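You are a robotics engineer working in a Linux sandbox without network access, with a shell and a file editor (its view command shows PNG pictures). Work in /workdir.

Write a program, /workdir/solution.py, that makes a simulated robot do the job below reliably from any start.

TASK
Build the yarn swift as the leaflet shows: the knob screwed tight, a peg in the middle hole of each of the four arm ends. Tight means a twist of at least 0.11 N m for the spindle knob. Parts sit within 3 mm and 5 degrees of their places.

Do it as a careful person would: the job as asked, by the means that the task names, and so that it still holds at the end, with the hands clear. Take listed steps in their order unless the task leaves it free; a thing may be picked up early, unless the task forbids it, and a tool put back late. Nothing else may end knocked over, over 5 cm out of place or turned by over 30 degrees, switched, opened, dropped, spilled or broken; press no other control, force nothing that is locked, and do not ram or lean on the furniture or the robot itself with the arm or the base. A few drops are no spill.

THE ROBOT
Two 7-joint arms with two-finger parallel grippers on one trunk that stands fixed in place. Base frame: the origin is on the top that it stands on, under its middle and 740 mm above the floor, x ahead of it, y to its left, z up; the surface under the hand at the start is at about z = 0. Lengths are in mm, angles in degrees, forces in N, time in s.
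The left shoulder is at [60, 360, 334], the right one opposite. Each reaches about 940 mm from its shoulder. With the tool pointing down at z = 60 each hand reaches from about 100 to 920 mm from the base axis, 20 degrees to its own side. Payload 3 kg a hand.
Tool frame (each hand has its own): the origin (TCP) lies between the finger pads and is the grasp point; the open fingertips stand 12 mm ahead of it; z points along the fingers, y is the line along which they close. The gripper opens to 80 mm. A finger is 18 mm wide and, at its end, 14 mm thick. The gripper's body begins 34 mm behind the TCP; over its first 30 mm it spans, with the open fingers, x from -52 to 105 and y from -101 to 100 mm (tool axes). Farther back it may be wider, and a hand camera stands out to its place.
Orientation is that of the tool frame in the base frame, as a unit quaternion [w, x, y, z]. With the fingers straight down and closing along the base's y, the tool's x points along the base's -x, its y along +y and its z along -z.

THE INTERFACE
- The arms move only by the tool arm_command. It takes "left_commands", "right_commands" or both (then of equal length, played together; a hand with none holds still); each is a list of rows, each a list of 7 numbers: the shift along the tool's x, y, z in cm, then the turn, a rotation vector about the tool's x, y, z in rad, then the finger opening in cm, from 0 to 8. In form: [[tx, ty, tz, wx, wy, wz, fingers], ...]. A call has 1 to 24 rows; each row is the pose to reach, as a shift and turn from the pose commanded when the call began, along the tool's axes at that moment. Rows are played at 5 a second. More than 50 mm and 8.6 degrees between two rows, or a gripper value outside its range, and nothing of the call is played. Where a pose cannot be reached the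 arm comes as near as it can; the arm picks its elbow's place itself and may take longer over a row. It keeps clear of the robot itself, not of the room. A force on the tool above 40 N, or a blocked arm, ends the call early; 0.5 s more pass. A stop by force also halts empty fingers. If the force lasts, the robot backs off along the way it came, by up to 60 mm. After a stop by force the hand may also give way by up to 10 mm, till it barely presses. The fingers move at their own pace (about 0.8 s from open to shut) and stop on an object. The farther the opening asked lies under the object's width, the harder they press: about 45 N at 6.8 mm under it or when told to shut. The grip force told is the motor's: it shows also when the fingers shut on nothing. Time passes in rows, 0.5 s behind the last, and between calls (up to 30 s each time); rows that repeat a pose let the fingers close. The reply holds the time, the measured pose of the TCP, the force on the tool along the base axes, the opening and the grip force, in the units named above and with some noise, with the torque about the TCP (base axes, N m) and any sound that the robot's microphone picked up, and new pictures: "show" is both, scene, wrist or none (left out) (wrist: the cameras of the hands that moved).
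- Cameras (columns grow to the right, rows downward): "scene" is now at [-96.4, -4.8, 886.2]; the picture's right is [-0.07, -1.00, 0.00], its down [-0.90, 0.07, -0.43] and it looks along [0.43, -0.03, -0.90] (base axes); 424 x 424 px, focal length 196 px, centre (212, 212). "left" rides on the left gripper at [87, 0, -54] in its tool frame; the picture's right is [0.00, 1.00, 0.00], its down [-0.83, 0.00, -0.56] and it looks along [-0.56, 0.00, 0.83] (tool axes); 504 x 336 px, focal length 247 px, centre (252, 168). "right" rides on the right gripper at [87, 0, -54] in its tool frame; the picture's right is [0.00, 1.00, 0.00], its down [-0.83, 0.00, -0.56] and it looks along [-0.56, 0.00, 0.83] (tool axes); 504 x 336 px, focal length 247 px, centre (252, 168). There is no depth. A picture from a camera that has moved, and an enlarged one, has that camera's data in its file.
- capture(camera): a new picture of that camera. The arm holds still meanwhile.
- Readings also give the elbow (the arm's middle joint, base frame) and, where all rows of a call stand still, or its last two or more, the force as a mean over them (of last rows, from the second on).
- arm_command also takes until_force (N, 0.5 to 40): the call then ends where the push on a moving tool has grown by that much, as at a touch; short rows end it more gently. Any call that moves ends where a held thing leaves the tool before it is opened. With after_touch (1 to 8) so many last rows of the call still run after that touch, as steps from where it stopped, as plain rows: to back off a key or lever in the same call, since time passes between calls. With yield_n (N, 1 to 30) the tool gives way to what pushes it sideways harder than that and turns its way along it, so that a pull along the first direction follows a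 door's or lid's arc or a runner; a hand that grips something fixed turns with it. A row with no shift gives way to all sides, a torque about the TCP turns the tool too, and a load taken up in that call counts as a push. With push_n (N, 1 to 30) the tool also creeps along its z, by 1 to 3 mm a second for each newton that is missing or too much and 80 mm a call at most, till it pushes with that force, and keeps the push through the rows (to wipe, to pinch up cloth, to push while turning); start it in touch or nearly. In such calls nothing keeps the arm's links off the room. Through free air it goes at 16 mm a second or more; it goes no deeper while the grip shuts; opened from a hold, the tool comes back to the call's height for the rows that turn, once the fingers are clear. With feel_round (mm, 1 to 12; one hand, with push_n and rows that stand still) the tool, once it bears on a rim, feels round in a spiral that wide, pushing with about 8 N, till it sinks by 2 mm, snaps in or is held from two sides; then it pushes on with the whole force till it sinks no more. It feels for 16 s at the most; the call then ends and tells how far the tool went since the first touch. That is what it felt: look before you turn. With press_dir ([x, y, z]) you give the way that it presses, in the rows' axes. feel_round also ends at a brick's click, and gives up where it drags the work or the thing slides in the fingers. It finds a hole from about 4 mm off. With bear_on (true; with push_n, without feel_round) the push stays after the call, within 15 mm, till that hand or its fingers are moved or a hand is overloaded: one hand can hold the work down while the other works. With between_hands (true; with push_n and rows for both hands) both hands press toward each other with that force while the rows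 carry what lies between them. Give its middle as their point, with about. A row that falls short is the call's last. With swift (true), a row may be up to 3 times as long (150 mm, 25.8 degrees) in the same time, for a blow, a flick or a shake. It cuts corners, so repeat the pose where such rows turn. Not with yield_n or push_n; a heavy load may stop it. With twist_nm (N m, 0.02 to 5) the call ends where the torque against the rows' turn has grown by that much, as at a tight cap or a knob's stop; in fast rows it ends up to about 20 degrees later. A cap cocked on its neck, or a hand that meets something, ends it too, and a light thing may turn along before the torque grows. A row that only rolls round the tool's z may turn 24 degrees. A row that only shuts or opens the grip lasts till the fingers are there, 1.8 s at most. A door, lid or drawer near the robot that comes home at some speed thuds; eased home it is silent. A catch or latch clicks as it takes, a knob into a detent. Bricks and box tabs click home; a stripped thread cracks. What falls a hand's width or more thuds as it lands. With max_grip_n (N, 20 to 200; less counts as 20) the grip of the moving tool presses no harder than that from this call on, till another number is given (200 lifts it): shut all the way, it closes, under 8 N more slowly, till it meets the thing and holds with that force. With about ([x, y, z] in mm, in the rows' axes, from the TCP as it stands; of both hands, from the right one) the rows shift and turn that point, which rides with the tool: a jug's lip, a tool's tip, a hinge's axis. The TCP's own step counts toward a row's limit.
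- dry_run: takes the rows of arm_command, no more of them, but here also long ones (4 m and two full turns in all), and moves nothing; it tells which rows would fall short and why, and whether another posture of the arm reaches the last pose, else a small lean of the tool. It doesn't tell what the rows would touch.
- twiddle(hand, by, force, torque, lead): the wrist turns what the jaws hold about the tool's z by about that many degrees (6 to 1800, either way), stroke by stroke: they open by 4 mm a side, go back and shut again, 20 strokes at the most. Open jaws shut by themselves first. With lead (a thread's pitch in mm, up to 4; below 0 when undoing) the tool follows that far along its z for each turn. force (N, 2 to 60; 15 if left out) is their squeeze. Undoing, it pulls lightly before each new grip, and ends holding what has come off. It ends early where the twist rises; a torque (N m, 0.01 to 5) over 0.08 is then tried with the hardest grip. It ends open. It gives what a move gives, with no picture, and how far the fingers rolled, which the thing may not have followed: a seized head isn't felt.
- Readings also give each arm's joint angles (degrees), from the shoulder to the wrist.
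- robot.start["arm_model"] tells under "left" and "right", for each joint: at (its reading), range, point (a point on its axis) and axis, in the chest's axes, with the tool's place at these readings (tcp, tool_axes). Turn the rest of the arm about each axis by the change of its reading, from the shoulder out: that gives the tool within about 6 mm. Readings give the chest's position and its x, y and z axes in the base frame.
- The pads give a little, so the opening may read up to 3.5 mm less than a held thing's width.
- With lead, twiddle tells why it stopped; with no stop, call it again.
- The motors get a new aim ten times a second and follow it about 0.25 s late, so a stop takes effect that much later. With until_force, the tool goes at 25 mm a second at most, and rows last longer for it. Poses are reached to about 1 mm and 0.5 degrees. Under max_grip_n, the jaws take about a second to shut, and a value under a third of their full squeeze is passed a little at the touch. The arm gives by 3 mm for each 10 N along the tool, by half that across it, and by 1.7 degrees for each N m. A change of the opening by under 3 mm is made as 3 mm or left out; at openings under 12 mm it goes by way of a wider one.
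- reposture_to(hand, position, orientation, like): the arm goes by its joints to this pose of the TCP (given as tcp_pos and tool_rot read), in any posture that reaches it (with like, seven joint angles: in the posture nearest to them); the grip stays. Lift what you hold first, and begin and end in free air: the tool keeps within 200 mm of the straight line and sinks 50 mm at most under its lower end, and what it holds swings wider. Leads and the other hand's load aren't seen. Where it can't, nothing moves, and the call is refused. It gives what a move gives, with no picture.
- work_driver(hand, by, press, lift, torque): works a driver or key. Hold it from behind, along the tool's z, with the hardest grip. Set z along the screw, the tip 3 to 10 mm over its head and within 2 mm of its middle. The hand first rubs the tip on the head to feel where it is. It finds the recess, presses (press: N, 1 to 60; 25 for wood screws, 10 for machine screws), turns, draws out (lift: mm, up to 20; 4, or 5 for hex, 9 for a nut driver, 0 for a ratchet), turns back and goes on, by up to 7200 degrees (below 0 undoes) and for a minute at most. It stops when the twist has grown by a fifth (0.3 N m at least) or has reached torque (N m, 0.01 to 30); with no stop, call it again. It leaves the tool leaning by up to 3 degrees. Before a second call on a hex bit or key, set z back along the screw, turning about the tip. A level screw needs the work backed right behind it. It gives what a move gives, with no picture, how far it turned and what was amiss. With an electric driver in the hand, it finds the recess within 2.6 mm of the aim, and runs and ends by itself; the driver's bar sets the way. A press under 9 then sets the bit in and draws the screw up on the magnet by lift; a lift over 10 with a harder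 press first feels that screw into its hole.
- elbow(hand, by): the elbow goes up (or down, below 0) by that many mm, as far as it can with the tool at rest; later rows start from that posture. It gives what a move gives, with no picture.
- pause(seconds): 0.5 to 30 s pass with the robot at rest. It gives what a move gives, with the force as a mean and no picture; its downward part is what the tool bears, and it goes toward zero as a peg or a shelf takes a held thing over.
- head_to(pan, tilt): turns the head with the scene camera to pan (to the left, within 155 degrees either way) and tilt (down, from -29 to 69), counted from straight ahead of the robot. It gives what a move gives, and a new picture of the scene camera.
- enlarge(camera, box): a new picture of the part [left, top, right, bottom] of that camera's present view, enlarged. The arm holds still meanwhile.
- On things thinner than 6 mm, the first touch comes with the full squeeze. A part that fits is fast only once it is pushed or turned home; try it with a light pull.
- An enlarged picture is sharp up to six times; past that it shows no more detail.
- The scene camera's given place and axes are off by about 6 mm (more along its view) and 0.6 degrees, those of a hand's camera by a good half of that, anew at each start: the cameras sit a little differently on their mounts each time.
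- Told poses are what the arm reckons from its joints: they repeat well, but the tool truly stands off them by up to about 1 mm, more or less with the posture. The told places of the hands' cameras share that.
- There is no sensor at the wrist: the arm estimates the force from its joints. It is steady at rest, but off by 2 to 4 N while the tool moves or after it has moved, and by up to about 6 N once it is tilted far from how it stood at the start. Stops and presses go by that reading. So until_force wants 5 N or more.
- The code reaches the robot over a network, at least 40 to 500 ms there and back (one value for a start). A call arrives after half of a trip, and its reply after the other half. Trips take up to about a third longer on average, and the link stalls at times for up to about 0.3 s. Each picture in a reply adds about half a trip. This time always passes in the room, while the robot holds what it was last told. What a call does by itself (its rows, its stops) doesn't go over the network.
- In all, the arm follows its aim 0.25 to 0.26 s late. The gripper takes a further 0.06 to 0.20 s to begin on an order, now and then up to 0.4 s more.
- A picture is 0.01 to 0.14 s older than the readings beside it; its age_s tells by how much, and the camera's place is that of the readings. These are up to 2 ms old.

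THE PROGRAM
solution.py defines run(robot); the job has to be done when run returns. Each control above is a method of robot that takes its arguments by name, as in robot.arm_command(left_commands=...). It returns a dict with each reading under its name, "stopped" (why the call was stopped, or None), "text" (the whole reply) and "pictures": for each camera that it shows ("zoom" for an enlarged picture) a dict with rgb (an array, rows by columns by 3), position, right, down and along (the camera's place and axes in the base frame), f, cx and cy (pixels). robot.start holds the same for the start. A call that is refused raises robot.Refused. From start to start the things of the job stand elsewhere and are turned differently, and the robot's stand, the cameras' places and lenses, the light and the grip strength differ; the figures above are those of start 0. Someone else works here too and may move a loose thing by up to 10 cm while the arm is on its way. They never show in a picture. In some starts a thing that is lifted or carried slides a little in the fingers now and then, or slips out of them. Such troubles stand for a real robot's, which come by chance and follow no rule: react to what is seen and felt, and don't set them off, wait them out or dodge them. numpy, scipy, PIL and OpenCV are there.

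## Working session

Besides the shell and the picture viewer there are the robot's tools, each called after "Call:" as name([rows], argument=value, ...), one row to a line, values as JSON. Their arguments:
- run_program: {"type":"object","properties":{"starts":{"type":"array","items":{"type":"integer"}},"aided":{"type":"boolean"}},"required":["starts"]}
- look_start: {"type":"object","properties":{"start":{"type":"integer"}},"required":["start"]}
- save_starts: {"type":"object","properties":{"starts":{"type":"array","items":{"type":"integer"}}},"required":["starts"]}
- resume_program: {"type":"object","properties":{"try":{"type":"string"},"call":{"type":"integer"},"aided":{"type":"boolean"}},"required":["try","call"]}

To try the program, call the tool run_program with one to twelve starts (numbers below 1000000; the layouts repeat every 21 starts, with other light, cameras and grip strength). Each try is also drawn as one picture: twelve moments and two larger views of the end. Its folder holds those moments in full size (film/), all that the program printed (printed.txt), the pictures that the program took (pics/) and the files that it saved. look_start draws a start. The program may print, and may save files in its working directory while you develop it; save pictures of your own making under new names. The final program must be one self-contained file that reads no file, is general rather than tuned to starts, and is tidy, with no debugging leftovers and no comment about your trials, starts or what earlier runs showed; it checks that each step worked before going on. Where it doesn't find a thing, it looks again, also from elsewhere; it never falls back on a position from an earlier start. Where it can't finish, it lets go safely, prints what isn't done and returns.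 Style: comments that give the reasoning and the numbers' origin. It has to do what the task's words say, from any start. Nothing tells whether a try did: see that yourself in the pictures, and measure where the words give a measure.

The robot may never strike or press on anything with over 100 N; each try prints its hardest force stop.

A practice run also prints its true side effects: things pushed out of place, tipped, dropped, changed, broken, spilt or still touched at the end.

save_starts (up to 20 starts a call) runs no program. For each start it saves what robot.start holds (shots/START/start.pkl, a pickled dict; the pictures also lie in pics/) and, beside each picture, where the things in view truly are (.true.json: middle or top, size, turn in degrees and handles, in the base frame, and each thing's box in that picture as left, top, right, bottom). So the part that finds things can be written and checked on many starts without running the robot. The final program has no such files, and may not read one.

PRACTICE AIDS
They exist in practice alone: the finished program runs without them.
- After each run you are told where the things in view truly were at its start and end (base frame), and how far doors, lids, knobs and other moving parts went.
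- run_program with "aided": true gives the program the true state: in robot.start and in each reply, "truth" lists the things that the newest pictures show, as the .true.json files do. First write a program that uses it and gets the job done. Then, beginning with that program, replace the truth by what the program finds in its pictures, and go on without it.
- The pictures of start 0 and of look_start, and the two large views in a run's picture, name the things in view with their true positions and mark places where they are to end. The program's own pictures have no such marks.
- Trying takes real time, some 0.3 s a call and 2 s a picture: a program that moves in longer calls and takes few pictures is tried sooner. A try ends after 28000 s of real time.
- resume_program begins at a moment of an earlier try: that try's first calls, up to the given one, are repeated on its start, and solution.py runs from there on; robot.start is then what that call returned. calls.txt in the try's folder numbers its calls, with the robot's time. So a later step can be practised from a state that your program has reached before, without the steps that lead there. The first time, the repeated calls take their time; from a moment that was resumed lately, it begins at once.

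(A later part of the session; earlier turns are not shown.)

```bash
cd /workdir && cat src/f_work.py
```

```text
# ---------------------------------------------------------------------------------------------
# Looking, fetching and putting down
# ---------------------------------------------------------------------------------------------

class NoWay(Trouble):
    """No grip takes a thing from where it lies to where it is wanted."""


class Worker:
    """The two hands at the bench. One works at a time while the other waits at its side."""

    def __init__(self, robot):
        self.robot, self.bench = robot, Bench()
        self.hands = [Hand(robot, "right"), Hand(robot, "left")]
        self.head_correction = np.eye(4)

    def room(self, *without):
        return Room(self.bench, [thing for thing in self.bench.things if thing not in without])

    def travel(self, hand, goal, opening=None):
        """Straight up as far as the way needs, across, and straight down."""
        room = self.room(hand.held)
        points = hand.points() if opening is None else np.vstack([hand.points(), hand_points(opening)])
        way = [hand.aim] + hand.path(hand.aim, goal, 15, 4)
        lifts = [headroom(room, np.vstack([carry(pose, points), hand.forearm(pose)])) for pose in way]
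        level = max(pose[2, 3] + lift for pose, lift in zip(way, lifts)) if max(lifts) > 0 else 0
        mm, degrees = (40, 8) if hand.held is None else (28, 6)
        if level > hand.aim[2, 3]:
            hand.glide(shifted(hand.aim, Z * (level - hand.aim[2, 3])), mm / 2)
        if opening is not None:
            hand.opening = opening
        hand.raise_elbow()
        hand.glide(shifted(goal, Z * max(0, level - goal[2, 3])), mm, degrees)
        if level > goal[2, 3]:
            hand.glide(goal, mm / 2)

    def park(self, hand):
        """Out at its own side, an arm is clear of the other one and of the head's view."""
        if not hand.parked:
            self.travel(hand, pose_of((480, 400 * hand.outward, 300), tool_rotation(-45 * hand.outward)), 80)
            hand.glide(pose_of((420, 620 * hand.outward, 330), tool_rotation(0)))
            hand.parked = True

    def use(self, hand):
        for other in self.hands:
            if other is not hand:
                self.park(other)
        return hand

    def hand_for(self, point):
        """The hand that is at work if the point is near the middle, else the one on that side."""
        return max(self.hands, key=lambda hand: hand.outward * point[1] + 300 * (not hand.parked))

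    def look_at(self, hand, point, yaw, pitch, distance):
        pose = viewpoint(point, yaw, pitch, distance)
        lift = headroom(self.room(), carry(pose, hand_points(80)))
        self.travel(hand, shifted(pose, Z * max(0, lift)), 80)
        return hand.look()

    def views(self, hand, point, pitches, distance, yaws=range(0, 360, 30)):
        """Pictures of a point at several pitches, from the side where the hand has most ease."""
        room = self.room()

        def cost(yaw):
            poses = [viewpoint(point, yaw, pitch, distance) for pitch in pitches]
            return sum(min(hand.strain(pose), 99) + max(0, headroom(room, carry(pose, hand_points(80)))) / 10
                       for pose in poses)

        yaw = min(yaws, key=cost)
        return [self.look_at(hand, point, yaw, pitch, distance) for pitch in pitches]

    def survey(self):
        """Look the bench over from the head, in three enlargements."""
        bench = self.bench
        for hand in self.hands:
            self.park(hand)
        whole = Picture(self.robot.head_to(pan=0, tilt=57)["pictures"]["scene"])
        boxes = [whole.box_around(grid((230, 730), (y - 235, y + 235), [0])) for y in (-410, 0, 410)]
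        tiles = [self.robot.enlarge(camera="scene", box=box)["pictures"]["zoom"] for box in boxes]
        picture = Picture(stitched(tiles), self.head_correction)
        if bench.board is None:
            boards = bench.search(picture, BOARD, 1, (), height=4)
            if not boards:
                raise Trouble("the board is not to be seen")
            bench.board = boards[0]
        bench.note_clutter(picture)
        bench.take_stock(picture, height=4)
        return picture

    def calibrate(self, overview):
        """Find how each hand camera truly sits, by views of the spindle's foot from all round,
        and then move the head's findings to agree with the hands'."""
        bench, base = self.bench, self.bench.base
        rough = base.position
        for hand in self.hands:
            self.use(hand)
            pictures, poses, guess = [], [], base.pose
            for yaw, pitch, distance in ((0, 34, 230), (0, 0, 270), (90, 0, 270), (90, 34, 320),
                                         (180, 34, 230), (180, 0, 270), (90, 20, 230)):
                pictures.append(self.look_at(hand, guess[:3, 3], -hand.outward * yaw, pitch, distance))
                pose = home_in(pictures[-1:], BASE, guess, 12 if poses else 30, 2.5, height=5)
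                poses.append(refine(pictures[-1:], BASE, pose, deviations(10, 3)))
                guess = poses[0]
            alone = np.array([support([picture], BASE, own) for picture, own in zip(pictures, poses)])
            hand.correction, pose = calibrate(pictures, BASE, poses)
            together = np.array([support([picture], BASE, pose) for picture in pictures])
            if np.median(together) < FOUND or np.any(together < 0.75 * alone):
                base.lost = True
                raise Trouble("the views of the spindle's foot do not agree")
            if hand is self.hands[0]:
                error = (pose[:3, 3] - rough) * [1, 1, 0]
                self.head_correction[:3, 3] += overview.told[:3, :3].T @ error
                bench.board = shifted(bench.board, error)
                bench.clutter += error
                for thing in bench.besides():
                    thing.put(shifted(thing.pose, error))
            base.put(pose_of([*pose[:2, 3], BOARD_TOP + 11], turn(Z, heading(pose[:3, 0]))))
            bench.refresh(pictures[3:4])

    def find_lost(self):
        """First the head looks for what is lost, then the hands look where the head cannot."""
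        def missing():
            return [thing for thing in self.bench.lost() if thing.shape not in FIXTURES]

        if missing():
            self.survey()
        for spot in grid((-100, -330, -560, 100, 330, 560), (590, 360), [0])[:, [1, 0, 2]]:
            if not missing():
                return
            hand = self.use(self.hand_for(spot))
            for picture in self.views(hand, spot, (34, 0), 330):
                self.bench.refresh([picture])

    def examine(self, thing):
        """Two close views of a loose thing, one from above and one aslant, which shows a lean."""
        hand = self.use(self.hand_for(thing.position))
        if thing.shape in (FOOT, ARM):      # across the picture's width, a bar is seen whole
            yaws = heading(thing.pose[:3, 0]) + np.array([-90, 90, -60, 60, -120, 120])
            pictures = self.views(hand, thing.position, (5, 34), 270, yaws)
        else:
            pictures = self.views(hand, thing.position, (0, 34), 200)
        if not self.bench.refresh(pictures, thing):
            raise Trouble(f"the {thing.shape.name} is not where it was")

    def confirm(self, hand, thing, tolerance):
        """Look again on the way down: someone may have moved the thing."""
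        picture, others = hand.look(), self.bench.besides(thing)
        pose = refine([picture], *thing, SLIDING, others, reaches=(10, 6, 4, 3))
        if quality([picture], thing.shape, pose, others) < 0.5 or apart(pose, thing.pose) > tolerance:
            thing.lost = True
            raise Trouble(f"the {thing.shape.name} has moved")
        thing.put(pose)

    def plan(self, thing, goals, drop):
        for plan in plans(self.hands, self.room(thing), thing, goals, drop)[:12]:
            pick = thing.pose @ plan.grip
            over, onto = (shifted(pose, Z * (200 - pose[2, 3])) for pose in (pick, plan.place))
            if self.use(plan.hand).reaches([over, pick, over, onto, plan.place]):
                return plan
        raise NoWay(f"there is no way to take the {thing.shape.name} as it lies")

    def grasp(self, thing, plan):
        hand = self.use(plan.hand)
        self.travel(hand, shifted(thing.pose @ plan.grip, 45 * Z), plan.opening)
        self.confirm(hand, thing, 4)
        hand.reach_down(thing.pose @ plan.grip)
        self.confirm(hand, thing, 2.5)
        hand.shut_on(thing.shape)
        hand.held = thing
        thing.put(thing.pose, hand)
        return hand

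    def fit_in_hand(self, hand, picture):
        """How the thing sits in the fingers now. It can slide along the pads and turn between them."""
        thing, axes = hand.held, hand.pose[:3, :3]
        shape, pose = thing
        spread = deviations((3, 0.7, 3), (1, 5, 1))
        fit = refine([picture], shape, pose, spread, axes=axes, reaches=(8, 5, 3, 3))
        if quality([picture], shape, fit) < 0.8:
            spots = pose[:3, 3] + grid(span(14, 2), [0], span(14, 2)) @ axes.T
            rotations = [turn(axes[:, 1], angle) @ pose[:3, :3] for angle in span(24, 3)]
            slid = best_fit([picture], shape, rotations, spots, 1.2, spread, axes=axes)
            fit = likeliest([picture], shape, [fit, slid])
        if quality([picture], shape, fit) < 0.45:
            raise Trouble(f"the {shape.name} cannot be made out in the fingers")
        thing.put(fit, hand)

    def release(self, hand, opening):
        thing = hand.held
        thing.put(thing.pose)
        hand.open(opening)

    def spots_for(self, thing, planned):
        """Goals for putting a thing down, by the ways that it can lie, the present one first for
        a bar. A peg cannot stand on its tenon."""
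        rests = RESTS[thing.shape][thing.shape is PEG:]
        if thing.shape in (FOOT, ARM):
            rests = sorted(rests, key=lambda rest: angle_between(rest[0][2], thing.pose[2, :3]))
        for rest in rests:
            yield [pose for spot in free_spots(self.bench, thing, rest, planned)
                   for pose in alike(thing.shape, spot)]

    def put_down(self, hand, planned):
        """Lay what the hand holds on a free part of the board."""
        thing, opening = hand.held, GRIPS[hand.held.shape].width + 12
        for goals in self.spots_for(thing, planned):
            _, tool = best_place(hand, self.room(thing), inverse(thing.local), opening, goals, 3)
            if tool is not None:
                self.travel(hand, shifted(tool, 20 * Z))
                hand.move(shifted(tool, -3 * Z), mm=3, until_force=6)
                self.release(hand, opening)
                return
        raise NoWay(f"there is no room to put the {thing.shape.name} down")

    def put_aside(self, thing, planned):
        self.examine(thing)
        for goals in self.spots_for(thing, planned):
            with contextlib.suppress(NoWay):
                plan = self.plan(thing, goals, 3)
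                break
        else:
            raise NoWay(f"there is no way to put the {thing.shape.name} aside")
        hand = self.grasp(thing, plan)
        self.travel(hand, shifted(hand.aim, 40 * Z))
        self.fit_in_hand(hand, hand.look())
        self.put_down(hand, planned)


def headroom(room, points):
    """By how much points have to rise to travel safely: 20 mm from things, 30 mm over the ground."""
    return max(room.lift(points, 20), 30 - room.over_floor(points))
```

```bash
cd /workdir && cat src/b_vision.py
```

```text
# ---------------------------------------------------------------------------------------------
# Pictures
# ---------------------------------------------------------------------------------------------

GAMMA = 2.2      # a pixel's value to this power is the light that it got


def ramp(values, low, high):
    return np.clip((values - low) / (high - low), 0, 1)


class Picture:
    """A picture with its camera, and the maps that the search for parts works on."""

    def __init__(self, shot, correction=np.eye(4), tool=None, opening=0.0):
        self.rgb = np.asarray(shot["rgb"], np.float32)
        self.f, self.centre = shot["f"], np.array([shot["cx"], shot["cy"]]) - 0.5
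        axes = np.column_stack([shot["right"], shot["down"], shot["along"]])
        self.told = pose_of(shot["position"], Rotation.from_matrix(axes).as_matrix())
        self.camera = self.told @ correction
        self.smooth = cv2.GaussianBlur(self.rgb, (0, 0), 0.8)
        self.light = cv2.GaussianBlur(self.rgb ** GAMMA, (0, 0), 0.8)
        # Most pixels lie on plain faces, so the median slope is the grain's.
        self.grain = float(np.median(np.linalg.norm(np.diff(self.smooth, axis=1), axis=2))) + 0.3
        self.maps = {}
        # Pixels that tell nothing about the bench: the frame's border and the hand's own fingers.
        self.open = np.pad(np.ones(np.subtract(self.rgb.shape[:2], 6), np.uint8), 3)
        if tool is not None:
            for low, high in finger_boxes(opening):
                corners = list(itertools.product(*zip(np.subtract(low, 2), np.add(high, 2))))
                pixels = np.rint(self.project(carry(tool, corners))[0]).astype(np.int32)
                cv2.fillConvexPoly(self.open, cv2.convexHull(pixels), 0)

    @property
    def eye(self):
        return self.camera[:3, 3]

    def project(self, points):
        """Pixels and depths of points."""
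        local = (points - self.eye) @ self.camera[:3, :3]
        depth = np.maximum(local[..., 2], 1.0)
        return self.centre + self.f * local[..., :2] / depth[..., None], depth

    def back_project(self, pixels, height):
        rays = np.column_stack([(pixels - self.centre) / self.f, np.ones(len(pixels))])
        rays = rays @ self.camera[:3, :3].T
        return self.eye + rays * ((height - self.eye[2]) / np.minimum(rays[:, 2], -1e-3))[:, None]

    def box_around(self, points):
        """Left, top, right and bottom of the part of the frame that shows some points."""
        pixels = np.clip(self.project(points)[0], 0, self.open.shape[::-1])
        return [float(value) for value in (*pixels.min(axis=0), *pixels.max(axis=0))]

    def cells(self, pixels):
        """Row and column of pixels; those outside the frame land on its border."""
        rows, columns = self.open.shape
        return (np.clip(pixels[..., 1] + 0.5, 0, rows - 1).astype(int),
                np.clip(pixels[..., 0] + 0.5, 0, columns - 1).astype(int))

    def shows(self, points):
        return self.open[self.cells(self.project(points)[0])] > 0

    def unhidden(self, points, others):
        """Which points lie behind none of the other things."""
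        free = np.ones(len(points), bool)
        for shape, pose in others:
            back = inverse(pose)
            free[free] = ~shape.hides(carry(back, points[free]), carry(back, self.eye), 0.6)
        return free

    def outline(self, shape, pose, others=()):
        """The edge samples of a thing that face the camera: their points, their outward normals
        in the picture, whether they border on the background, and how far to trust them."""
        eye = carry(inverse(pose), self.eye)
        rays = eye - shape.edges[:, :3]
        near = np.einsum("ij,ij->i", rays, shape.edges[:, 6:9]) > 0
        far = np.einsum("ij,ij->i", rays, shape.edges[:, 9:12]) > 0
        seen = (near != far) | (near & (shape.edges[:, 12] > 0))
        seen[seen] = ~shape.hides(shape.edges[seen, :3], eye, -0.35)
        seen[seen] = self.unhidden(carry(pose, shape.edges[seen, :3]), others)
        edges, border = shape.edges[seen], (near != far)[seen]
        points = carry(pose, edges[:, :3])
        pixels, depth = self.project(points)
        along = self.project(points + 0.1 * edges[:, 3:6] @ pose[:3, :3].T)[0] - pixels
        normals = unit(along[:, ::-1] * [1, -1])
        outward = (edges[:, 6:9] + edges[:, 9:12]) @ pose[:3, :3].T
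        flip = np.einsum("ij,ij->i", self.project(points + 0.1 * outward)[0] - pixels, normals) < 0
        normals[flip] *= -1
        extent = np.linalg.norm(along, axis=1) * depth / (0.1 * self.f)
        return points, normals, border, edges[:, 13] * extent, edges[:, 14] * extent

    def share(self, shape, pose, others=()):
        """How much of a thing's outline is in sight."""
        points, _, _, _, weight = self.outline(shape, pose, others)
        return weight @ self.shows(points) / max(self.outline(shape, pose)[4].sum(), 1e-9)

    def faces(self, shape, pose, others=(), count=60):
        """Some points on the faces that a thing turns to the camera."""
        eye = carry(inverse(pose), self.eye)
        facing = np.einsum("ij,ij->i", unit(eye - shape.skin[:, :3]), shape.skin[:, 3:]) > 0.45
        skin = shape.skin[facing]
        skin = skin[np.linspace(0, len(skin) - 1, min(count, len(skin))).astype(int)]
        points = carry(pose, 0.97 * skin[:, :3] - 1.0 * skin[:, 3:])
        return points[self.unhidden(carry(pose, skin[:, :3] + skin[:, 3:]), others)]

    def edge_offsets(self, pixels, normals, reach):
        """How far along each normal (pixels) the picture has its edge, and how clear that is."""
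        offsets = span(reach + 2.5, 0.5)
        line = pixels[:, None] + offsets[:, None] * normals[:, None]
        along = (normals[:, ::-1] * [1, -1])[:, None]
        light = sum(cv2.remap(self.light, np.float32(line + side * along), None, cv2.INTER_CUBIC,
                              borderMode=cv2.BORDER_REPLICATE) for side in (-1.5, 0.0, 1.5)) / 3
        tone = np.maximum(light, 0) ** (1 / GAMMA)
        tone, light = (np.linalg.norm(v[:, 2:] - v[:, :-2], axis=2) for v in (tone, light))
        offsets, inner = offsets[1:-1], tone[:, 3:-3]
        peaks = np.where((inner > tone[:, 2:-4]) & (inner >= tone[:, 4:-2]), inner, 0)
        clear = peaks ** 4 / (peaks ** 4 + (2.3 * self.grain) ** 4)
        rows = np.arange(len(pixels))
        chosen = np.argmax(clear * peaks ** 0.3 * np.exp(-(offsets[3:-3] / reach) ** 2), axis=1)
        # The lens blurs light, not tone values: the true edge is where the light changes fastest.
        best = chosen + 1 + light[rows[:, None], chosen[:, None] + np.arange(1, 6)].argmax(axis=1)
        left, middle, right = (light[rows, best + side] for side in (-1, 0, 1))
        bend = np.minimum(left - 2 * middle + right, -1e-6)
        return offsets[best] + 0.25 * np.clip((left - right) / bend, -1, 1), clear[rows, chosen]

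    def edge_map(self, blur):
        """Edge direction as a doubled angle; its length is 1 at any clear edge, dim or bright."""
        if "edges" not in self.maps:
            gx, gy = (cv2.Sobel(self.smooth, cv2.CV_32F, *d, scale=0.125) for d in ((1, 0), (0, 1)))
            xx, xy, yy = (cv2.GaussianBlur(v.sum(axis=2), (0, 0), 0.8)
                          for v in (gx * gx, gx * gy, gy * gy))
            floor = (2 * self.grain) ** 2 + (0.04 * self.smooth.mean(axis=2)) ** 2
            self.maps["edges"] = np.dstack([xx - yy, 2 * xy]) / (xx + yy + floor)[..., None]
        if ("edges", blur) not in self.maps:
            # An edge is about four pixels wide; blurring thins it out by this gain.
            gain = max(1.0, np.hypot(blur, 1.6) / 1.8)
            wide = gain * cv2.GaussianBlur(self.maps["edges"], (0, 0), blur)
            self.maps["edges", blur] = wide / np.maximum(1, np.linalg.norm(wide, axis=2))[..., None]
        return self.maps["edges", blur]

    def likeness(self, colour, blur=0.0):
        """How much each pixel looks like a colour of the kit, from 0 to 1."""
        if "colours" not in self.maps:
            self.maps["colours"] = self.colours()
        if (colour, blur) not in self.maps:
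            plain = self.maps["colours"][colour].astype(np.float32)
            self.maps[colour, blur] = cv2.GaussianBlur(plain, (0, 0), blur) if blur else plain
        return self.maps[colour, blur]

    def colours(self):
        """Ratios of the channels hardly change in shadow. Against the grey board, log(R/G) and
        log(G/B) are about 0.35 and 0.2 on the brown wood, 0.24 and 0.37 on the light wood (arms,
        rack and table), -0.6 and 0.1 on the pegs and near zero on the washers and the knob."""
        red, green, blue = np.moveaxis(np.log(cv2.GaussianBlur(self.rgb, (0, 0), 1.0) + 6), 2, 0)
        redness, yellowness = red - green, green - blue
        greyish = (np.hypot(redness, yellowness) < 0.16) & (self.open > 0)
        if greyish.mean() > 0.1:       # take the camera's cast off
            redness = redness - np.median(redness[greyish])
            yellowness = yellowness - np.median(yellowness[greyish])
        plain = ramp(np.hypot(redness - 0.03, yellowness - 0.04), 0.21, 0.13)
        vivid = ramp(redness + yellowness, 0.85, 1.0)
        wood = ramp(yellowness, 0.12, 0.2) * ramp(yellowness - redness, -0.05, 0.0) * (1 - vivid)
        brown = ramp(redness, 0.08, 0.2) * ramp(redness - yellowness, 0.0, 0.05) * (1 - vivid)
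        # Light and dark count against the surroundings, with the table put level with the board.
        level = np.clip((green - 0.38 * wood + 0.4 * brown) * 40, 0, 255).astype(np.uint8)
        small = cv2.resize(level, None, fx=50 / self.f, fy=50 / self.f, interpolation=cv2.INTER_AREA)
        light = green - cv2.resize(cv2.medianBlur(small, 15), level.shape[::-1]) / 40
        return {"wood": wood, "brown": brown, "teal": ramp(-redness, 0.15, 0.35),
                "white": plain * ramp(light, 0.15, 0.35), "black": plain * ramp(-light, 0.05, 0.3),
                "plain": plain, "vivid": vivid}


def stitched(tiles):
    """One shot out of several enlargements of the same view."""
    f = min(tile["f"] for tile in tiles)
    corners = np.array([(np.array(corner) - (tile["cx"], tile["cy"])) * f / tile["f"]
                        for tile in tiles for corner in ((0, 0), tile["rgb"].shape[1::-1])])
    centre = -corners.min(axis=0)
    columns, rows = (corners.max(axis=0) + centre).astype(int)
    rgb = np.zeros((rows, columns, 3), np.uint8)
    for tile in tiles:
        scale = f / tile["f"]
        offset = centre - scale * np.array([tile["cx"], tile["cy"]]) + (scale - 1) / 2
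        cv2.warpAffine(np.asarray(tile["rgb"], np.uint8), np.column_stack([scale * np.eye(2), offset]),
                       (int(columns), int(rows)), rgb, cv2.INTER_LINEAR, cv2.BORDER_TRANSPARENT)
    return dict(tiles[0], rgb=rgb, f=f, cx=centre[0], cy=centre[1])


# ---------------------------------------------------------------------------------------------
# Fitting a model to pictures
# ---------------------------------------------------------------------------------------------

def edge_equations(picture, shape, pose, others, reach):
    """Per edge sample: its point, how its pixel moves along the normal per mm of the point, how
    far the picture's edge is off, and a weight."""
    points, normals, _, trust, _ = picture.outline(shape, pose, others)
    shown = picture.shows(points)
    points, normals, trust = points[shown], normals[shown], trust[shown]
    if not len(points):
        return points, points, np.zeros(0), np.zeros(0)
    pixels, depth = picture.project(points)
    offsets, clear = picture.edge_offsets(pixels, normals, reach)
    lean = np.einsum("ij,ij->i", normals, pixels - picture.centre)
    rates = np.column_stack([picture.f * normals, -lean]) / depth[:, None] @ picture.camera[:3, :3].T
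    return points, rates, offsets, clear * trust


def solve(jacobian, offsets, clear, reach, spread, drift):
    """One robust least-squares step. spread is each unknown's prior deviation and drift how far it
    has already left its prior. Errors along an edge go together, so all samples count as about
    40 separate ones of half a pixel."""
    prior = 1 / np.maximum(spread, 1e-5) ** 2
    step = np.zeros(len(spread))
    for scale in (0.6, 0.4, 0.3, 0.3):
        misfit = (offsets - jacobian @ step) / (scale * reach)
        weights = clear / (1 + misfit ** 2) ** 2 * min(1, 40 / max(clear.sum(), 1)) / 0.25
        weighted = jacobian.T * weights
        step = np.linalg.solve(weighted @ jacobian + np.diag(prior), weighted @ offsets - prior * drift)
    return step


def nudged(pose, step, axes=np.eye(3)):
    return pose_of(pose[:3, 3] + axes @ step[:3], cv2.Rodrigues(axes @ step[3:6])[0] @ pose[:3, :3])


def deviations(shift, tilt):
    return np.concatenate([np.broadcast_to(shift, 3), np.radians(np.broadcast_to(tilt, 3))])


def refine(pictures, shape, pose, spread, others=(), axes=np.eye(3), reaches=(5, 3, 2, 2)):
    """Pull a nearly right pose onto the pictures' edges. spread is along and about the axes."""
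    drift = np.zeros(6)
    for reach in reaches:
        parts = [edge_equations(picture, shape, pose, others, reach) for picture in pictures]
        points, rates, offsets, clear = (np.concatenate(column) for column in zip(*parts))
        jacobian = np.hstack([rates @ axes, np.cross(points - pose[:3, 3], rates) @ axes])
        step = solve(jacobian, offsets, clear, reach, spread, drift)
        pose, drift = nudged(pose, step, axes), drift + step
    return pose


def calibrate(pictures, shape, poses):
    """How a hand camera truly sits on its mount, from views of one thing at rest; poses are that
    thing's poses as each view has it. Returns the correction and the thing's pose."""
    # The data sheet gives 3 to 4 mm and 0.35 degrees for the mount; these priors are twice that.
    spread = np.concatenate([deviations((30, 30, 2), (0.3, 0.3, 5)), deviations(7, 0.7)])
    pose, correction, drift = poses[0], np.eye(4), np.zeros(12)
    for round_, reach in enumerate((20, 6, 3, 2, 2, 2)):
        columns = []
        for picture, own in zip(pictures, poses):
            if round_:
                points, rates, offsets, clear = edge_equations(picture, shape, pose, (), reach)
            else:
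                # The first step goes by the separate fits, since the views are still far apart.
                seen, rates, offsets, clear = edge_equations(picture, shape, own, (), 2)
                points = carry(pose @ inverse(own), seen)
                offsets = offsets + np.einsum("ij,ij->i", rates, seen - points)
            axes = picture.camera[:3, :3]
            jacobian = np.hstack([rates, np.cross(points - pose[:3, 3], rates), -rates @ axes,
                                  -np.cross(points - picture.eye, rates) @ axes])
            columns.append((jacobian, offsets, clear))
        jacobian, offsets, clear = (np.concatenate(column) for column in zip(*columns))
        step = solve(jacobian, offsets, clear, reach, spread * np.sqrt(len(pictures)), drift)
        pose, drift = nudged(pose, step[:6]), drift + step
        correction = correction @ nudged(np.eye(4), step[6:])
        for picture in pictures:
            picture.camera = picture.told @ correction
    return correction, pose


def match(picture, shape, rotation, spots, slack, others=(), count=110, by_colour=True):
    """How well the thing would fit the picture at each of the spots, from 0 to 1, if it may be
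    off by about slack mm. The spots must be close enough together to share one outline."""
    middle = spots.mean(axis=0)
    pose = pose_of(middle, rotation)
    points, normals, border, _, _ = picture.outline(shape, pose, others)
    if len(points) < 8:
        return np.zeros(len(spots))
    some = np.linspace(0, len(points) - 1, min(count, len(points))).astype(int)
    points, normals, border = points[some], normals[some], border[some]
    scale = picture.f / picture.project(middle)[1]
    blur = round(2 ** (np.rint(2 * np.log2(np.clip(slack * scale, 0.5, 16))) / 2), 2)
    moves = (spots - middle)[:, None]

    def mean_of(values, cells):
        # At least a third of the thing has to be in sight for a full score.
        shown = picture.open[cells]
        total = np.sum(values * shown, axis=1)
        return total / np.maximum(shown.sum(axis=1), 0.35 * max(shown.shape[1], 1))

    pixels = picture.project(points + moves)[0]
    cells = picture.cells(pixels)
    doubled = np.column_stack([normals[:, 0] ** 2 - normals[:, 1] ** 2, 2 * normals.prod(axis=1)])
    edges = mean_of(np.einsum("nij,ij->ni", picture.edge_map(blur)[cells], doubled), cells)
    if not by_colour:
        return edges
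    likeness = picture.likeness(shape.colour, blur / 2)
    cells = picture.cells(picture.project(picture.faces(shape, pose, others) + moves)[0])
    inside = mean_of(likeness[cells], cells)
    cells = picture.cells(pixels[:, border] + normals[border] * (3 * scale + blur + 1))
    outside = mean_of(likeness[cells], cells)
    return np.minimum(1, 1.4 * inside) * (0.7 * edges + 0.3 * np.maximum(inside - outside, 0))


def hits(picture, shape, pose, others=()):
    """For each visible edge sample, whether it lies on a clear edge (0 to 1), and its weight."""
    points, normals, _, _, weight = picture.outline(shape, pose, others)
    shown = picture.shows(points)
    if shown.sum() < 12:
        return np.zeros(0), np.zeros(0)
    pixels, depth = picture.project(points[shown])
    offsets, clear = picture.edge_offsets(pixels, normals[shown], 3)
    return clear * np.exp(-(offsets / (1.2 + 0.25 * picture.f / depth)) ** 4), weight[shown]


def support(pictures, shape, pose, others=()):
    """The share of a thing's visible outline that lies on clear edges. The worst picture counts,
    so that a thing which moved between the pictures has little."""
    tallies = [hits(picture, shape, pose, others) for picture in pictures]
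    return min((np.average(hit, weights=weight) for hit, weight in tallies if len(hit)), default=0.0)


def likeliest(pictures, shape, poses, others=()):
    """Of several poses of one thing, the one with most edges found less edges missing."""
    def evidence(pose):
        return sum((hit - 0.5) @ weight for hit, weight in
                   (hits(picture, shape, pose, others) for picture in pictures))
    return max(poses, key=evidence)


def colour_share(pictures, shape, pose, others=()):
    """How much of a thing's visible faces has its colour."""
    values = []
    for picture in pictures:
        cells = picture.cells(picture.project(picture.faces(shape, pose, others))[0])
        values.extend(picture.likeness(shape.colour)[cells][picture.open[cells] > 0])
    return np.mean(values) if values else 0.0


def quality(pictures, shape, pose, others=()):
    """From 0 to 1: a thing that truly is there gets 0.7 or more, a wrong guess under 0.5."""
    colour = min(1.0, (3.0 if shape is KNOB else 1.6) * colour_share(pictures, shape, pose, others))
    return support(pictures, shape, pose, others) * colour


def grid(*axes):
    return np.stack(np.meshgrid(*axes, indexing="ij"), -1).reshape(-1, len(axes))


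def span(half, spacing):
    count = int(round(half / spacing))
    return spacing * np.arange(-count, count + 1)


def yaw_step(shape, rotation, slack):
    """The turn about the vertical that moves a thing's ends by twice the slack."""
    radius = np.hypot(*(shape.skin[:, :3] @ rotation.T)[:, :2].T).max()
    return np.degrees(2 * slack / radius)


def home_in(pictures, shape, pose, within, slack, others=(), turning=1.0, height=1.0):
    """Fit a thing that lies flat within some mm of a pose, first on a grid and then by its edges.
    turning scales the search in yaw; height is the doubt about its height."""
    spots = pose[:3, 3] + grid(span(within, 1.4 * slack), span(within, 1.4 * slack), [0])
    step = min(yaw_step(shape, pose[:3, :3], slack), 9)
    rotations = [turn(Z, yaw) @ pose[:3, :3]
                 for yaw in span(turning * min(yaw_step(shape, pose[:3, :3], within) / 2, 18), step)]
    spread = deviations((8, 8, height), (0.3 * height, 0.3 * height, 5 if turning else 0))
    return best_fit(pictures, shape, rotations, spots, slack, spread, others)


def best_fit(pictures, shape, rotations, spots, slack, spread, others=(), axes=np.eye(3)):
    """Try a thing at the spots in each rotation, pull the three best onto the edges (a shadow or
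    a second edge may match nearly as well as the thing itself) and take the likeliest."""
    found = []
    for rotation in rotations:
        scores = sum(match(p, shape, rotation, spots, slack, others, by_colour=False) for p in pictures)
        found += [(scores[i], pose_of(spots[i], rotation)) for i in np.argsort(-scores)[:15]]
    reach = np.clip(2 * slack * pictures[0].f / pictures[0].project(spots[0])[1], 4, 12)
    poses = [refine(pictures, shape, pose, spread, others, axes, (reach, 0.6 * reach, 2, 2))
             for pose in spaced_out(found, 2.5 * slack, 3)]
    return likeliest(pictures, shape, poses, others)


def spaced_out(found, distance, count):
    """The best of some scored poses, none closer than distance to a better one."""
    kept = []
    for _, pose in sorted(found, key=first, reverse=True):
        if len(kept) < count and all(apart(pose, other) > distance for other in kept):
            kept.append(pose)
    return kept


def first(pair):
    return pair[0]


def candidates(picture, shape, rest, places, slack):
    """The likeliest poses, best first, of a thing that lies in one way on one of the places
    (points on the ground, 2 * slack apart)."""
    rotation, height, period = rest
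    spots = places + Z * height
    pixels, depth = picture.project(spots)
    cells = picture.cells(pixels)
    shown = picture.open[cells] > 0
    if not shown.any():
        return []
    distance = np.median(depth[shown])
    blur = float(np.ceil(6 * picture.f / distance))
    likely = shown & (picture.likeness(shape.colour, blur)[cells] > 0.25)
    if shape.colour == "wood":      # the table has this colour too, but no edges
        busy = cv2.GaussianBlur(np.linalg.norm(picture.edge_map(1.0), axis=2), (0, 0), 2 * blur)
        likely &= busy[cells] > 0.12
    spots = spots[likely]
    yaws = steps(0, period, min(yaw_step(shape, rotation, slack), 18)) if period else [0]
    patches = np.floor(spots[:, :2] / (0.3 * distance)) @ [1, 1000]
    found = []
    for patch, yaw in itertools.product(np.unique(patches), yaws):
        group, turned = spots[patches == patch], turn(Z, yaw) @ rotation
        scores = match(picture, shape, turned, group, slack, count=70)
        found += [(scores[i], pose_of(group[i], turned)) for i in np.argsort(-scores)[:12]]
    return spaced_out([pair for pair in found if pair[0] > 0.12], 4 * slack, 12)
```

```bash
cd /workdir && cat src/g_job.py
```

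```text
# ---------------------------------------------------------------------------------------------
# The swift
# ---------------------------------------------------------------------------------------------

SPINDLE_TIP = 100 * Z      # in the frame of the foot that carries it
THREAD_LENGTH = 7.9        # from where the knob first rests on the thread to its seat
FULL_THREAD = 360 * THREAD_LENGTH / 1.25      # degrees, at the pitch of M8
TIGHT = 0.17               # N m over the free turn: the 0.11 asked for, and a reading's doubt of 0.06


class Seat(Thing):
    """Where a part belongs, and how far above that it first meets the spindle or its hole."""

    def __init__(self, shape, carrier, position, rotation, entry):
        super().__init__(shape)
        self.local, self.carrier, self.lost = pose_of(position, rotation), carrier, False
        self.entry, self.part = entry, None
        # How far the part may slide down by itself when it is let go. A bar stays in its notch.
        self.drop = {SPACER: 20, WASHER: 20, FOOT: 8, ARM: 6}.get(shape, 1)


class Builder(Worker):
    def __init__(self, robot):
        super().__init__(robot)
        base = self.bench.base

        def on_spindle(shape, height, rotation=UPRIGHT):
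            return Seat(shape, base, height * Z, rotation, SPINDLE_TIP[2] - height - shape.skin[:, 2].min())

        # Heights of the parts' middles: feet 22 mm thick, spacer 40, washers 8, arms 18, knob 21.
        self.wheel = on_spindle(ARM, 68, turn(Z, 45))      # the arms turn freely, as one
        upper_arm = Seat(ARM, self.wheel, (0, 0, 0), turn(Z, 90) @ FLIPPED, self.wheel.entry)
        self.knob = on_spindle(KNOB, 96.5 + THREAD_LENGTH)
        self.stack = [on_spindle(FOOT, 0, turn(Z, 90) @ FLIPPED), on_spindle(SPACER, 31),
                      on_spindle(WASHER, 55), self.wheel, upper_arm, on_spindle(WASHER, 81), self.knob]
        self.holes = [Seat(PEG, self.wheel, 155 * out + 43.5 * Z, UPRIGHT, 16) for out in circle(4)]
        self.home = None
        self.screwed, self.tight = 0.0, False      # degrees that the knob has been turned
        self.free_twists = []                      # torque readings while it still turns freely

    def mounted(self, shape):
        return [seat.part for seat in self.stack if seat.shape is shape and seat.part]

    def planned(self, thing):
        """The bars that will be on the spindle by the time a thing is needed."""
        bars = (FOOT,) if thing.shape in (FOOT, SPACER, ARM) else (FOOT, ARM)
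        return [seat for seat in self.stack if seat.shape in bars]

    def begin(self):
        overview = self.survey()
        if self.bench.base.lost:
            raise Trouble("the foot with the spindle is not to be seen")
        self.calibrate(overview)
        self.home = self.bench.base.pose

    def locate_swift(self, picture):
        """The foot is light and shifts a little with each part, and the arms turn at a touch."""
        bench, base = self.bench, self.bench.base
        others = bench.besides(base)
        if picture.share(*base, others) > 0.2:
            pose = refine([picture], *base, SLIDING, others, reaches=(8, 5, 3, 2))
            for within, slack, turning in ((12, 2, 8), (110, 5, 1)):      # spun, or pushed away
                if quality([picture], BASE, pose, others) < 0.7:
                    fit = home_in([picture], *base, within, slack, others, turning, height=0)
                    if quality([picture], BASE, fit, others) > FOUND:
                        pose = likeliest([picture], BASE, [pose, fit], others)
            if quality([picture], BASE, pose, others) < 0.5:
                raise Trouble("the swift is not where it was")
            base.put(pose)
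        arms = self.mounted(ARM)
        if arms:
            def likeness(angle):
                return sum(match(picture, ARM, turn(Z, angle) @ arm.pose[:3, :3], arm.position[None], 2.0,
                                 by_colour=False)[0] for arm in arms) - abs(angle) / 900

            spin = max(span(90, 1.0), key=likeness)
            self.wheel.put(swung(self.wheel.pose, base.position, spin), base)
            arm = max(arms, key=lambda arm: picture.share(*arm, bench.besides(arm)))
            fit = refine([picture], *arm, deviations(0.5, (1, 1, 3)), bench.besides(arm))
            spin = wrap(heading(fit[:3, 0]) - heading(arm.pose[:3, 0]))
            self.wheel.put(swung(self.wheel.pose, base.position, spin), base)

    def view_swift(self, point):
        """Look at a point of the swift, aslant so that heights show, and across its foot."""
        hand = self.use(self.hand_for(point))
        yaws = heading(self.bench.base.pose[:3, 0]) + np.array([-120, -90, -60, 60, 90, 120])
        picture, = self.views(hand, point, (0,), 230, yaws)
        self.locate_swift(picture)
        return hand, picture

    def choose(self, seat):
        """The loose part for a seat: the right way up, and the nearest, which is most in the way."""
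        self.find_lost()
        parts = self.bench.loose(seat.shape)
        if not parts:
            raise Trouble(f"no {seat.shape.name} is to be found")
        return min(parts, key=lambda part: apart(part.pose, self.bench.base.pose)
                   - 1000 * (seat.shape is ARM) * part.pose[2, 2] * seat.pose[2, 2])

    def clear_way(self, seat, part):
        """Put aside what lies where a bar is to go, or could not be gripped once it is there."""
        for thing in self.bench.loose(ARM, SPACER, WASHER, KNOB, PEG):
            if thing is part or apart(thing.pose, seat.pose) > 400:
                continue
            points = carry(inverse(seat.pose) @ thing.pose, thing.shape.skin[:, :3])
            later = Room(self.bench, self.bench.besides(thing, part) + [seat])
            barred = any(grips_on(thing, self.room(thing, part))) and not any(grips_on(thing, later))
            if seat.shape.depth_inside(points).max() > -8 or barred:
                self.put_aside(thing, self.planned(thing))

    def fetch(self, seat):
        """Get the part for a seat into a hand, with a grip that also suits putting it on."""
        part = self.choose(seat)
        if seat.shape in (FOOT, ARM):
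            self.clear_way(seat, part)
        self.examine(part)
        try:
            plan = self.plan(part, alike(*seat), seat.drop)
        except NoWay:
            # Moved to a free place, it can be taken afresh. If it is hemmed in, its neighbour goes.
            if not any(grips_on(part, self.room(part))):
                part = min((thing for thing in self.bench.loose(*GRIPS) if thing is not part),
                           key=lambda thing: -part.shape.depth_inside(
                               carry(inverse(part.pose) @ thing.pose, thing.shape.skin[:, :3])).max(),
                           default=part)
            self.put_aside(part, self.planned(part))
            raise
        return self.grasp(part, plan), plan

    def take_aim(self, hand, seat, plan):
        """Hold the part beside the spindle or the hole and see both in one picture, so that the
        camera's errors cancel. Returns the tool pose that has the part on its seat."""
        part, bench = hand.held, self.bench
        if seat.shape in (FOOT, ARM):
            aside = 42 * plan.place[:3, 1]
        else:
            aside = -(14 if seat.shape is PEG else 38) * unit(plan.place[:3, 0] * [1, 1, 0])
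        self.travel(hand, shifted(plan.place, aside + Z * (seat.entry + 14)))
        picture = hand.look()
        self.fit_in_hand(hand, picture)
        if seat.shape is PEG:
            host = max(self.mounted(ARM), key=lambda arm: abs(arm.pose[:3, 0] @ (seat.position - arm.position)))
            mouth = seat.position - 34.5 * Z
            pose = home_in([picture], *host, 8, 1.2, bench.besides(host), turning=0.7)
        else:
            self.locate_swift(picture)
            host, mouth = bench.base, carry(bench.base.pose, SPINDLE_TIP)
            pose = host.pose
        close = hand.zoom(picture, mouth, 22)
        pose = refine([close], host.shape, pose, deviations((1.5, 1.5, 0.1), 0), bench.besides(host),
                      reaches=(14, 8, 5, 4))
        goal = shifted(seat.pose, (carry(pose @ inverse(host.pose), mouth) - mouth) * [1, 1, 0])
        tools = [pose @ inverse(part.local) for pose in alike(seat.shape, goal)]
        return min(tools, key=lambda tool: np.linalg.norm(tool[:3, :3] - plan.place[:3, :3]))

    def insert(self, hand, tool, entry, end):
        """Lower the part in steps of 3 mm, which the arm's give limits to 10 N, until it is end mm
        from the tool pose. It may catch at the mouth, or on the shoulder under the thread."""
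        def at(height, aside=0.0):
            return shifted(tool, offset + aside + Z * height)

        offset, caught_at, tries = np.zeros(3), np.inf, 0
        hand.settle(at(entry + 4))
        while (height := hand.pose[2, 3] - tool[2, 3]) > end + 0.8:
            hand.move(at(max(height - 3, end - 0.5)), mm=1.6)
            sunk = hand.pose[2, 3] - tool[2, 3]
            if sunk < height - 1.2:
                continue
            if sunk < end + 2.5:
                return
            if sunk < caught_at - 2.5:
                caught_at, tries = sunk, 0
            tries += 1
            if tries > (24 if sunk > entry - 3 else 12):
                raise Trouble(f"the {hand.held.shape.name} does not go on")
            way = turn(Z, 137.5 * tries) @ X
            if sunk > entry - 3 and tries > 1:
                # A sunflower spiral covers the plane evenly, with about 1.3 mm between its points.
                hand.move(at(sunk + 2))
                offset = 0.75 * np.sqrt(tries - 1) * way
                hand.move(at(sunk + 2))
            # To and fro under a touch too light to drag the foot, it drops in as it passes the middle.
            sweep = np.concatenate([[0, 0.8], -span(1.6, 0.4), [-0.8, 0]])
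            hand.play([at(sunk - 0.4, part * way) for part in sweep])

    def put_on(self, seat):
        if seat is self.knob:
            self.screwed, self.tight, seat.local[2, 3] = 0.0, False, 96.5 + THREAD_LENGTH
        hand, plan = self.fetch(seat)
        part = hand.held
        tool = self.take_aim(hand, seat, plan)
        short = self.room(part).lift(carry(tool, hand_points(plan.opening)), 3)
        self.insert(hand, tool, seat.entry, np.clip(short, 0, seat.drop))
        # Threading nudges the light foot about; the part on its spindle takes it back.
        drift = (part.position - self.home[:3, 3]) * [1, 1, 0]
        if seat.shape not in (KNOB, PEG) and 1.5 < np.linalg.norm(drift) < 15:
            hand.move(shifted(hand.aim, -drift), mm=1)
            self.bench.base.put(pose_of(self.home[:3, 3], self.bench.base.pose[:3, :3]))
        rotation = (tool @ part.local)[:3, :3]
        self.release(hand, plan.opening)
        seat.part = part
        part.put(pose_of(seat.position, rotation), seat)

    def sits(self, seat, picture):
        """Whether a picture shows a part on its seat. One that is caught stays 8 mm higher or more."""
        part, others = seat.part, self.bench.besides(seat.part)
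        pose = refine([picture], *part, deviations((0.7, 0.7, 3), 2), others, reaches=(6, 4, 3, 2))
        return (quality([picture], part.shape, pose, others) > 0.5 and apart(pose, part.pose) < 4.5
                and angle_between(pose[:3, 2], part.pose[:3, 2]) < 4.5)

    def seek(self, pictures, seat, part):
        """The pose of a part that is on its seat or anywhere straight above it, or None."""
        shape, others = seat.shape, self.bench.besides(part)
        yaws = {FOOT: span(90, 2), ARM: span(90, 1.5), KNOB: (-12, 0, 12)}.get(shape, [0])
        rotations = [turn(Z, yaw) @ seat.pose[:3, :3] for yaw in yaws]
        fits = [best_fit(pictures, shape, rotations, seat.position + np.outer(middle + span(12, 3), Z), 2,
                         deviations((1.5, 1.5, 4), 4), others)
                for middle in np.arange(6, seat.entry + 16, 25)]
        fits = [pose for pose in fits if quality(pictures, shape, pose, others) > 0.55
                and any(is_plain(picture, shape, pose, others) for picture in pictures)]
        return likeliest(pictures, shape, fits, others) if fits else None

    def filled(self, seat):
        """Whether a seat has its part. A part that slipped on its way may have slid home too, and
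        one that is caught higher up counts as loose where it is."""
        part = seat.part or next((thing for thing in self.bench.lost() if thing.shape is seat.shape), None)
        if part is None:
            return False
        hand, picture = self.view_swift(seat.position)
        if seat.part and self.sits(seat, picture):
            return True
        yaws = tool_angles(hand.aim)[0] + np.array([-120, -90, -60, 60, 90, 120])
        pictures = [picture] + self.views(hand, seat.position + Z * seat.entry / 2, (0,), 260, yaws)
        pose = self.seek(pictures, seat, part)
        seat.part = None
        if pose is None:
            part.forget()
        elif apart(pose, seat.pose) > 4.5:
            part.put(pose)
        else:
            seat.part = part
            part.put(seat.pose, seat)
            self.locate_swift(picture)
        return seat.part is not None

    def mount(self, seat):
        if not self.filled(seat):
            self.put_on(seat)
            if not self.filled(seat):
                raise Trouble(f"the {seat.shape.name} does not sit in its place")

    def swing(self, bar, angle):
        """Turn a bar of the swift about the spindle."""
        axis = self.bench.base.position
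        ways = [(cost + hand.strain(tool) + hand.strain(swung(tool, axis, angle)), hand, tool, opening)
                for cost, grip, opening in grips_on(bar, self.room(bar))
                for hand, tool in itertools.product(self.hands, [bar.pose @ grip])]
        cost, hand, tool, opening = min(ways, key=first, default=[np.inf] * 4)
        if cost == np.inf:
            raise NoWay(f"there is no way to turn the {bar.shape.name}")
        self.travel(self.use(hand), shifted(tool, 45 * Z), opening)
        hand.reach_down(tool)
        hand.shut_on(bar.shape)
        hand.play([swung(tool, axis, part) for part in [*steps(0, angle, 3), angle, angle]])
        hand.open(opening)
        self.wheel.put(swung(self.wheel.pose, axis, angle), self.bench.base)

    def square_up(self):
        """Turn the arms back to the leaflet's 45 degrees from the feet if they have left it."""
        def error():
            return wrap(45 - heading(self.wheel.local[:3, 0]), 180)

        if abs(error()) > 2.5:
            self.view_swift(self.wheel.position)
            self.swing(self.mounted(ARM)[-1], error())
            self.view_swift(self.wheel.position)
            if abs(error()) > 2.5:
                raise Trouble("the arms do not stand as the leaflet shows")

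    def stroke(self, hand):
        """One grip on the knob and a clockwise turn, slow near the seat. Once the twist rises, the
        turn goes on in small steps until two readings together show the knob tight."""
        def bear_down():
            # The swift would spin along at 0.1 N m; 8 mm of the arm's give are 17 N, good for 0.35.
            hand.move(shifted(hand.aim, -8 * Z), mm=3)

        def roll(angle, rows, **options):
            turns = np.linspace(0, angle, rows + 1)[1:]
            return hand.play([hand.aim @ pose_of(rotation=turn(Z, part)) for part in turns], **options)

        hand.shut_on(KNOB)
        start = tool_angles(hand.pose)[0]
        bear_down()
        angle, rows = (144, 12) if self.screwed < FULL_THREAD - 720 else (72, 20)
        if roll(angle, rows, twist_nm=0.2) or not self.free_twists:
            self.free_twists.append(hand.torque[2])
        else:
            bear_down()      # the stop has taken the push off
            twists = []
            while len(twists) < 6 and not self.tight:
                roll(3, 2)
                twists.append(hand.torque[2] - np.mean(self.free_twists))
                self.tight = sum(twists[-2:]) / 2 > TIGHT
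            print("twists", self.screwed + wrap(start - tool_angles(hand.pose)[0]), np.round(twists, 2).tolist(), round(np.mean(self.free_twists), 2), round(np.std(self.free_twists), 2))
        self.screwed += wrap(start - tool_angles(hand.pose)[0])
        hand.move(shifted(hand.aim, Z * (hand.pose[2, 3] - hand.aim[2, 3])))
        hand.open(46)
        self.knob.local[2, 3] = 96.5 + THREAD_LENGTH * (not self.tight) * max(0, 1 - self.screwed / FULL_THREAD)
        self.knob.part.put(pose_of(self.knob.position, turn(Z, tool_angles(hand.pose)[0])), self.knob)

    def tighten(self):
        """Screw the knob down, stroke by stroke."""
        def ready():
            # The pads come onto flats of the ten-sided head, at a height that suits the whole thread.
            flat, axis = heading(self.knob.part.pose[:3, 0]), self.bench.base.position
            yaw = flat + 36 * round((hand.easiest_yaw(axis) + 72 - flat) / 36)
            return pose_of(axis + 105.5 * Z, tool_rotation(yaw))

        self.mount(self.knob)
        hand = self.use(self.hand_for(self.knob.position))
        self.travel(hand, shifted(ready(), 45 * Z), 46)
        hand.reach_down(ready())
        while not self.tight and self.screwed < FULL_THREAD + 1080:
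            hand.glide(ready())
            self.stroke(hand)
        if not (self.tight and self.filled(self.knob)):
            self.screwed, self.tight = self.screwed - 360, False
            raise Trouble("the knob does not come tight")

    def next_hole(self):
        """The hole nearest to the pegs comes last: a peg there would be in the hand's way."""
        pegs = self.bench.loose(PEG, RACK)
        return max((hole for hole in self.holes if hole.part is None),
                   key=lambda hole: sum(apart(hole.pose, peg.pose) for peg in pegs))

    def recover(self):
        for hand in self.hands:
            if hand.held is not None:
                self.put_down(hand, self.planned(hand.held))
            elif hand.opening == 0:
                hand.open(min(80, round(hand.width) + 12))

    def persist(self, step, *arguments):
        """Try a step up to eight times, with the hands emptied in between."""
        for attempt in range(8):
            try:
                if attempt:
                    self.recover()
                return step(*arguments)
            except (Trouble, self.robot.Refused) as trouble:
                print(f"Once more: {trouble}.")
        raise Trouble("a step has failed eight times")

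    def build(self):
        self.persist(self.begin)
        for seat in self.stack:
            self.persist(self.mount, seat)
            self.persist(self.square_up)
        self.persist(self.tighten)
        for _ in self.holes:
            self.persist(self.square_up)
            self.persist(self.mount, self.next_hole())
        self.persist(self.square_up)
        for hole in self.holes:      # a last look at each peg
            self.persist(self.mount, hole)


def run(robot):
    builder = Builder(robot)
    try:
        builder.build()
    except Trouble as trouble:
        print(f"Stopped: {trouble}.")
    for hand in builder.hands:
        builder.park(hand)
```

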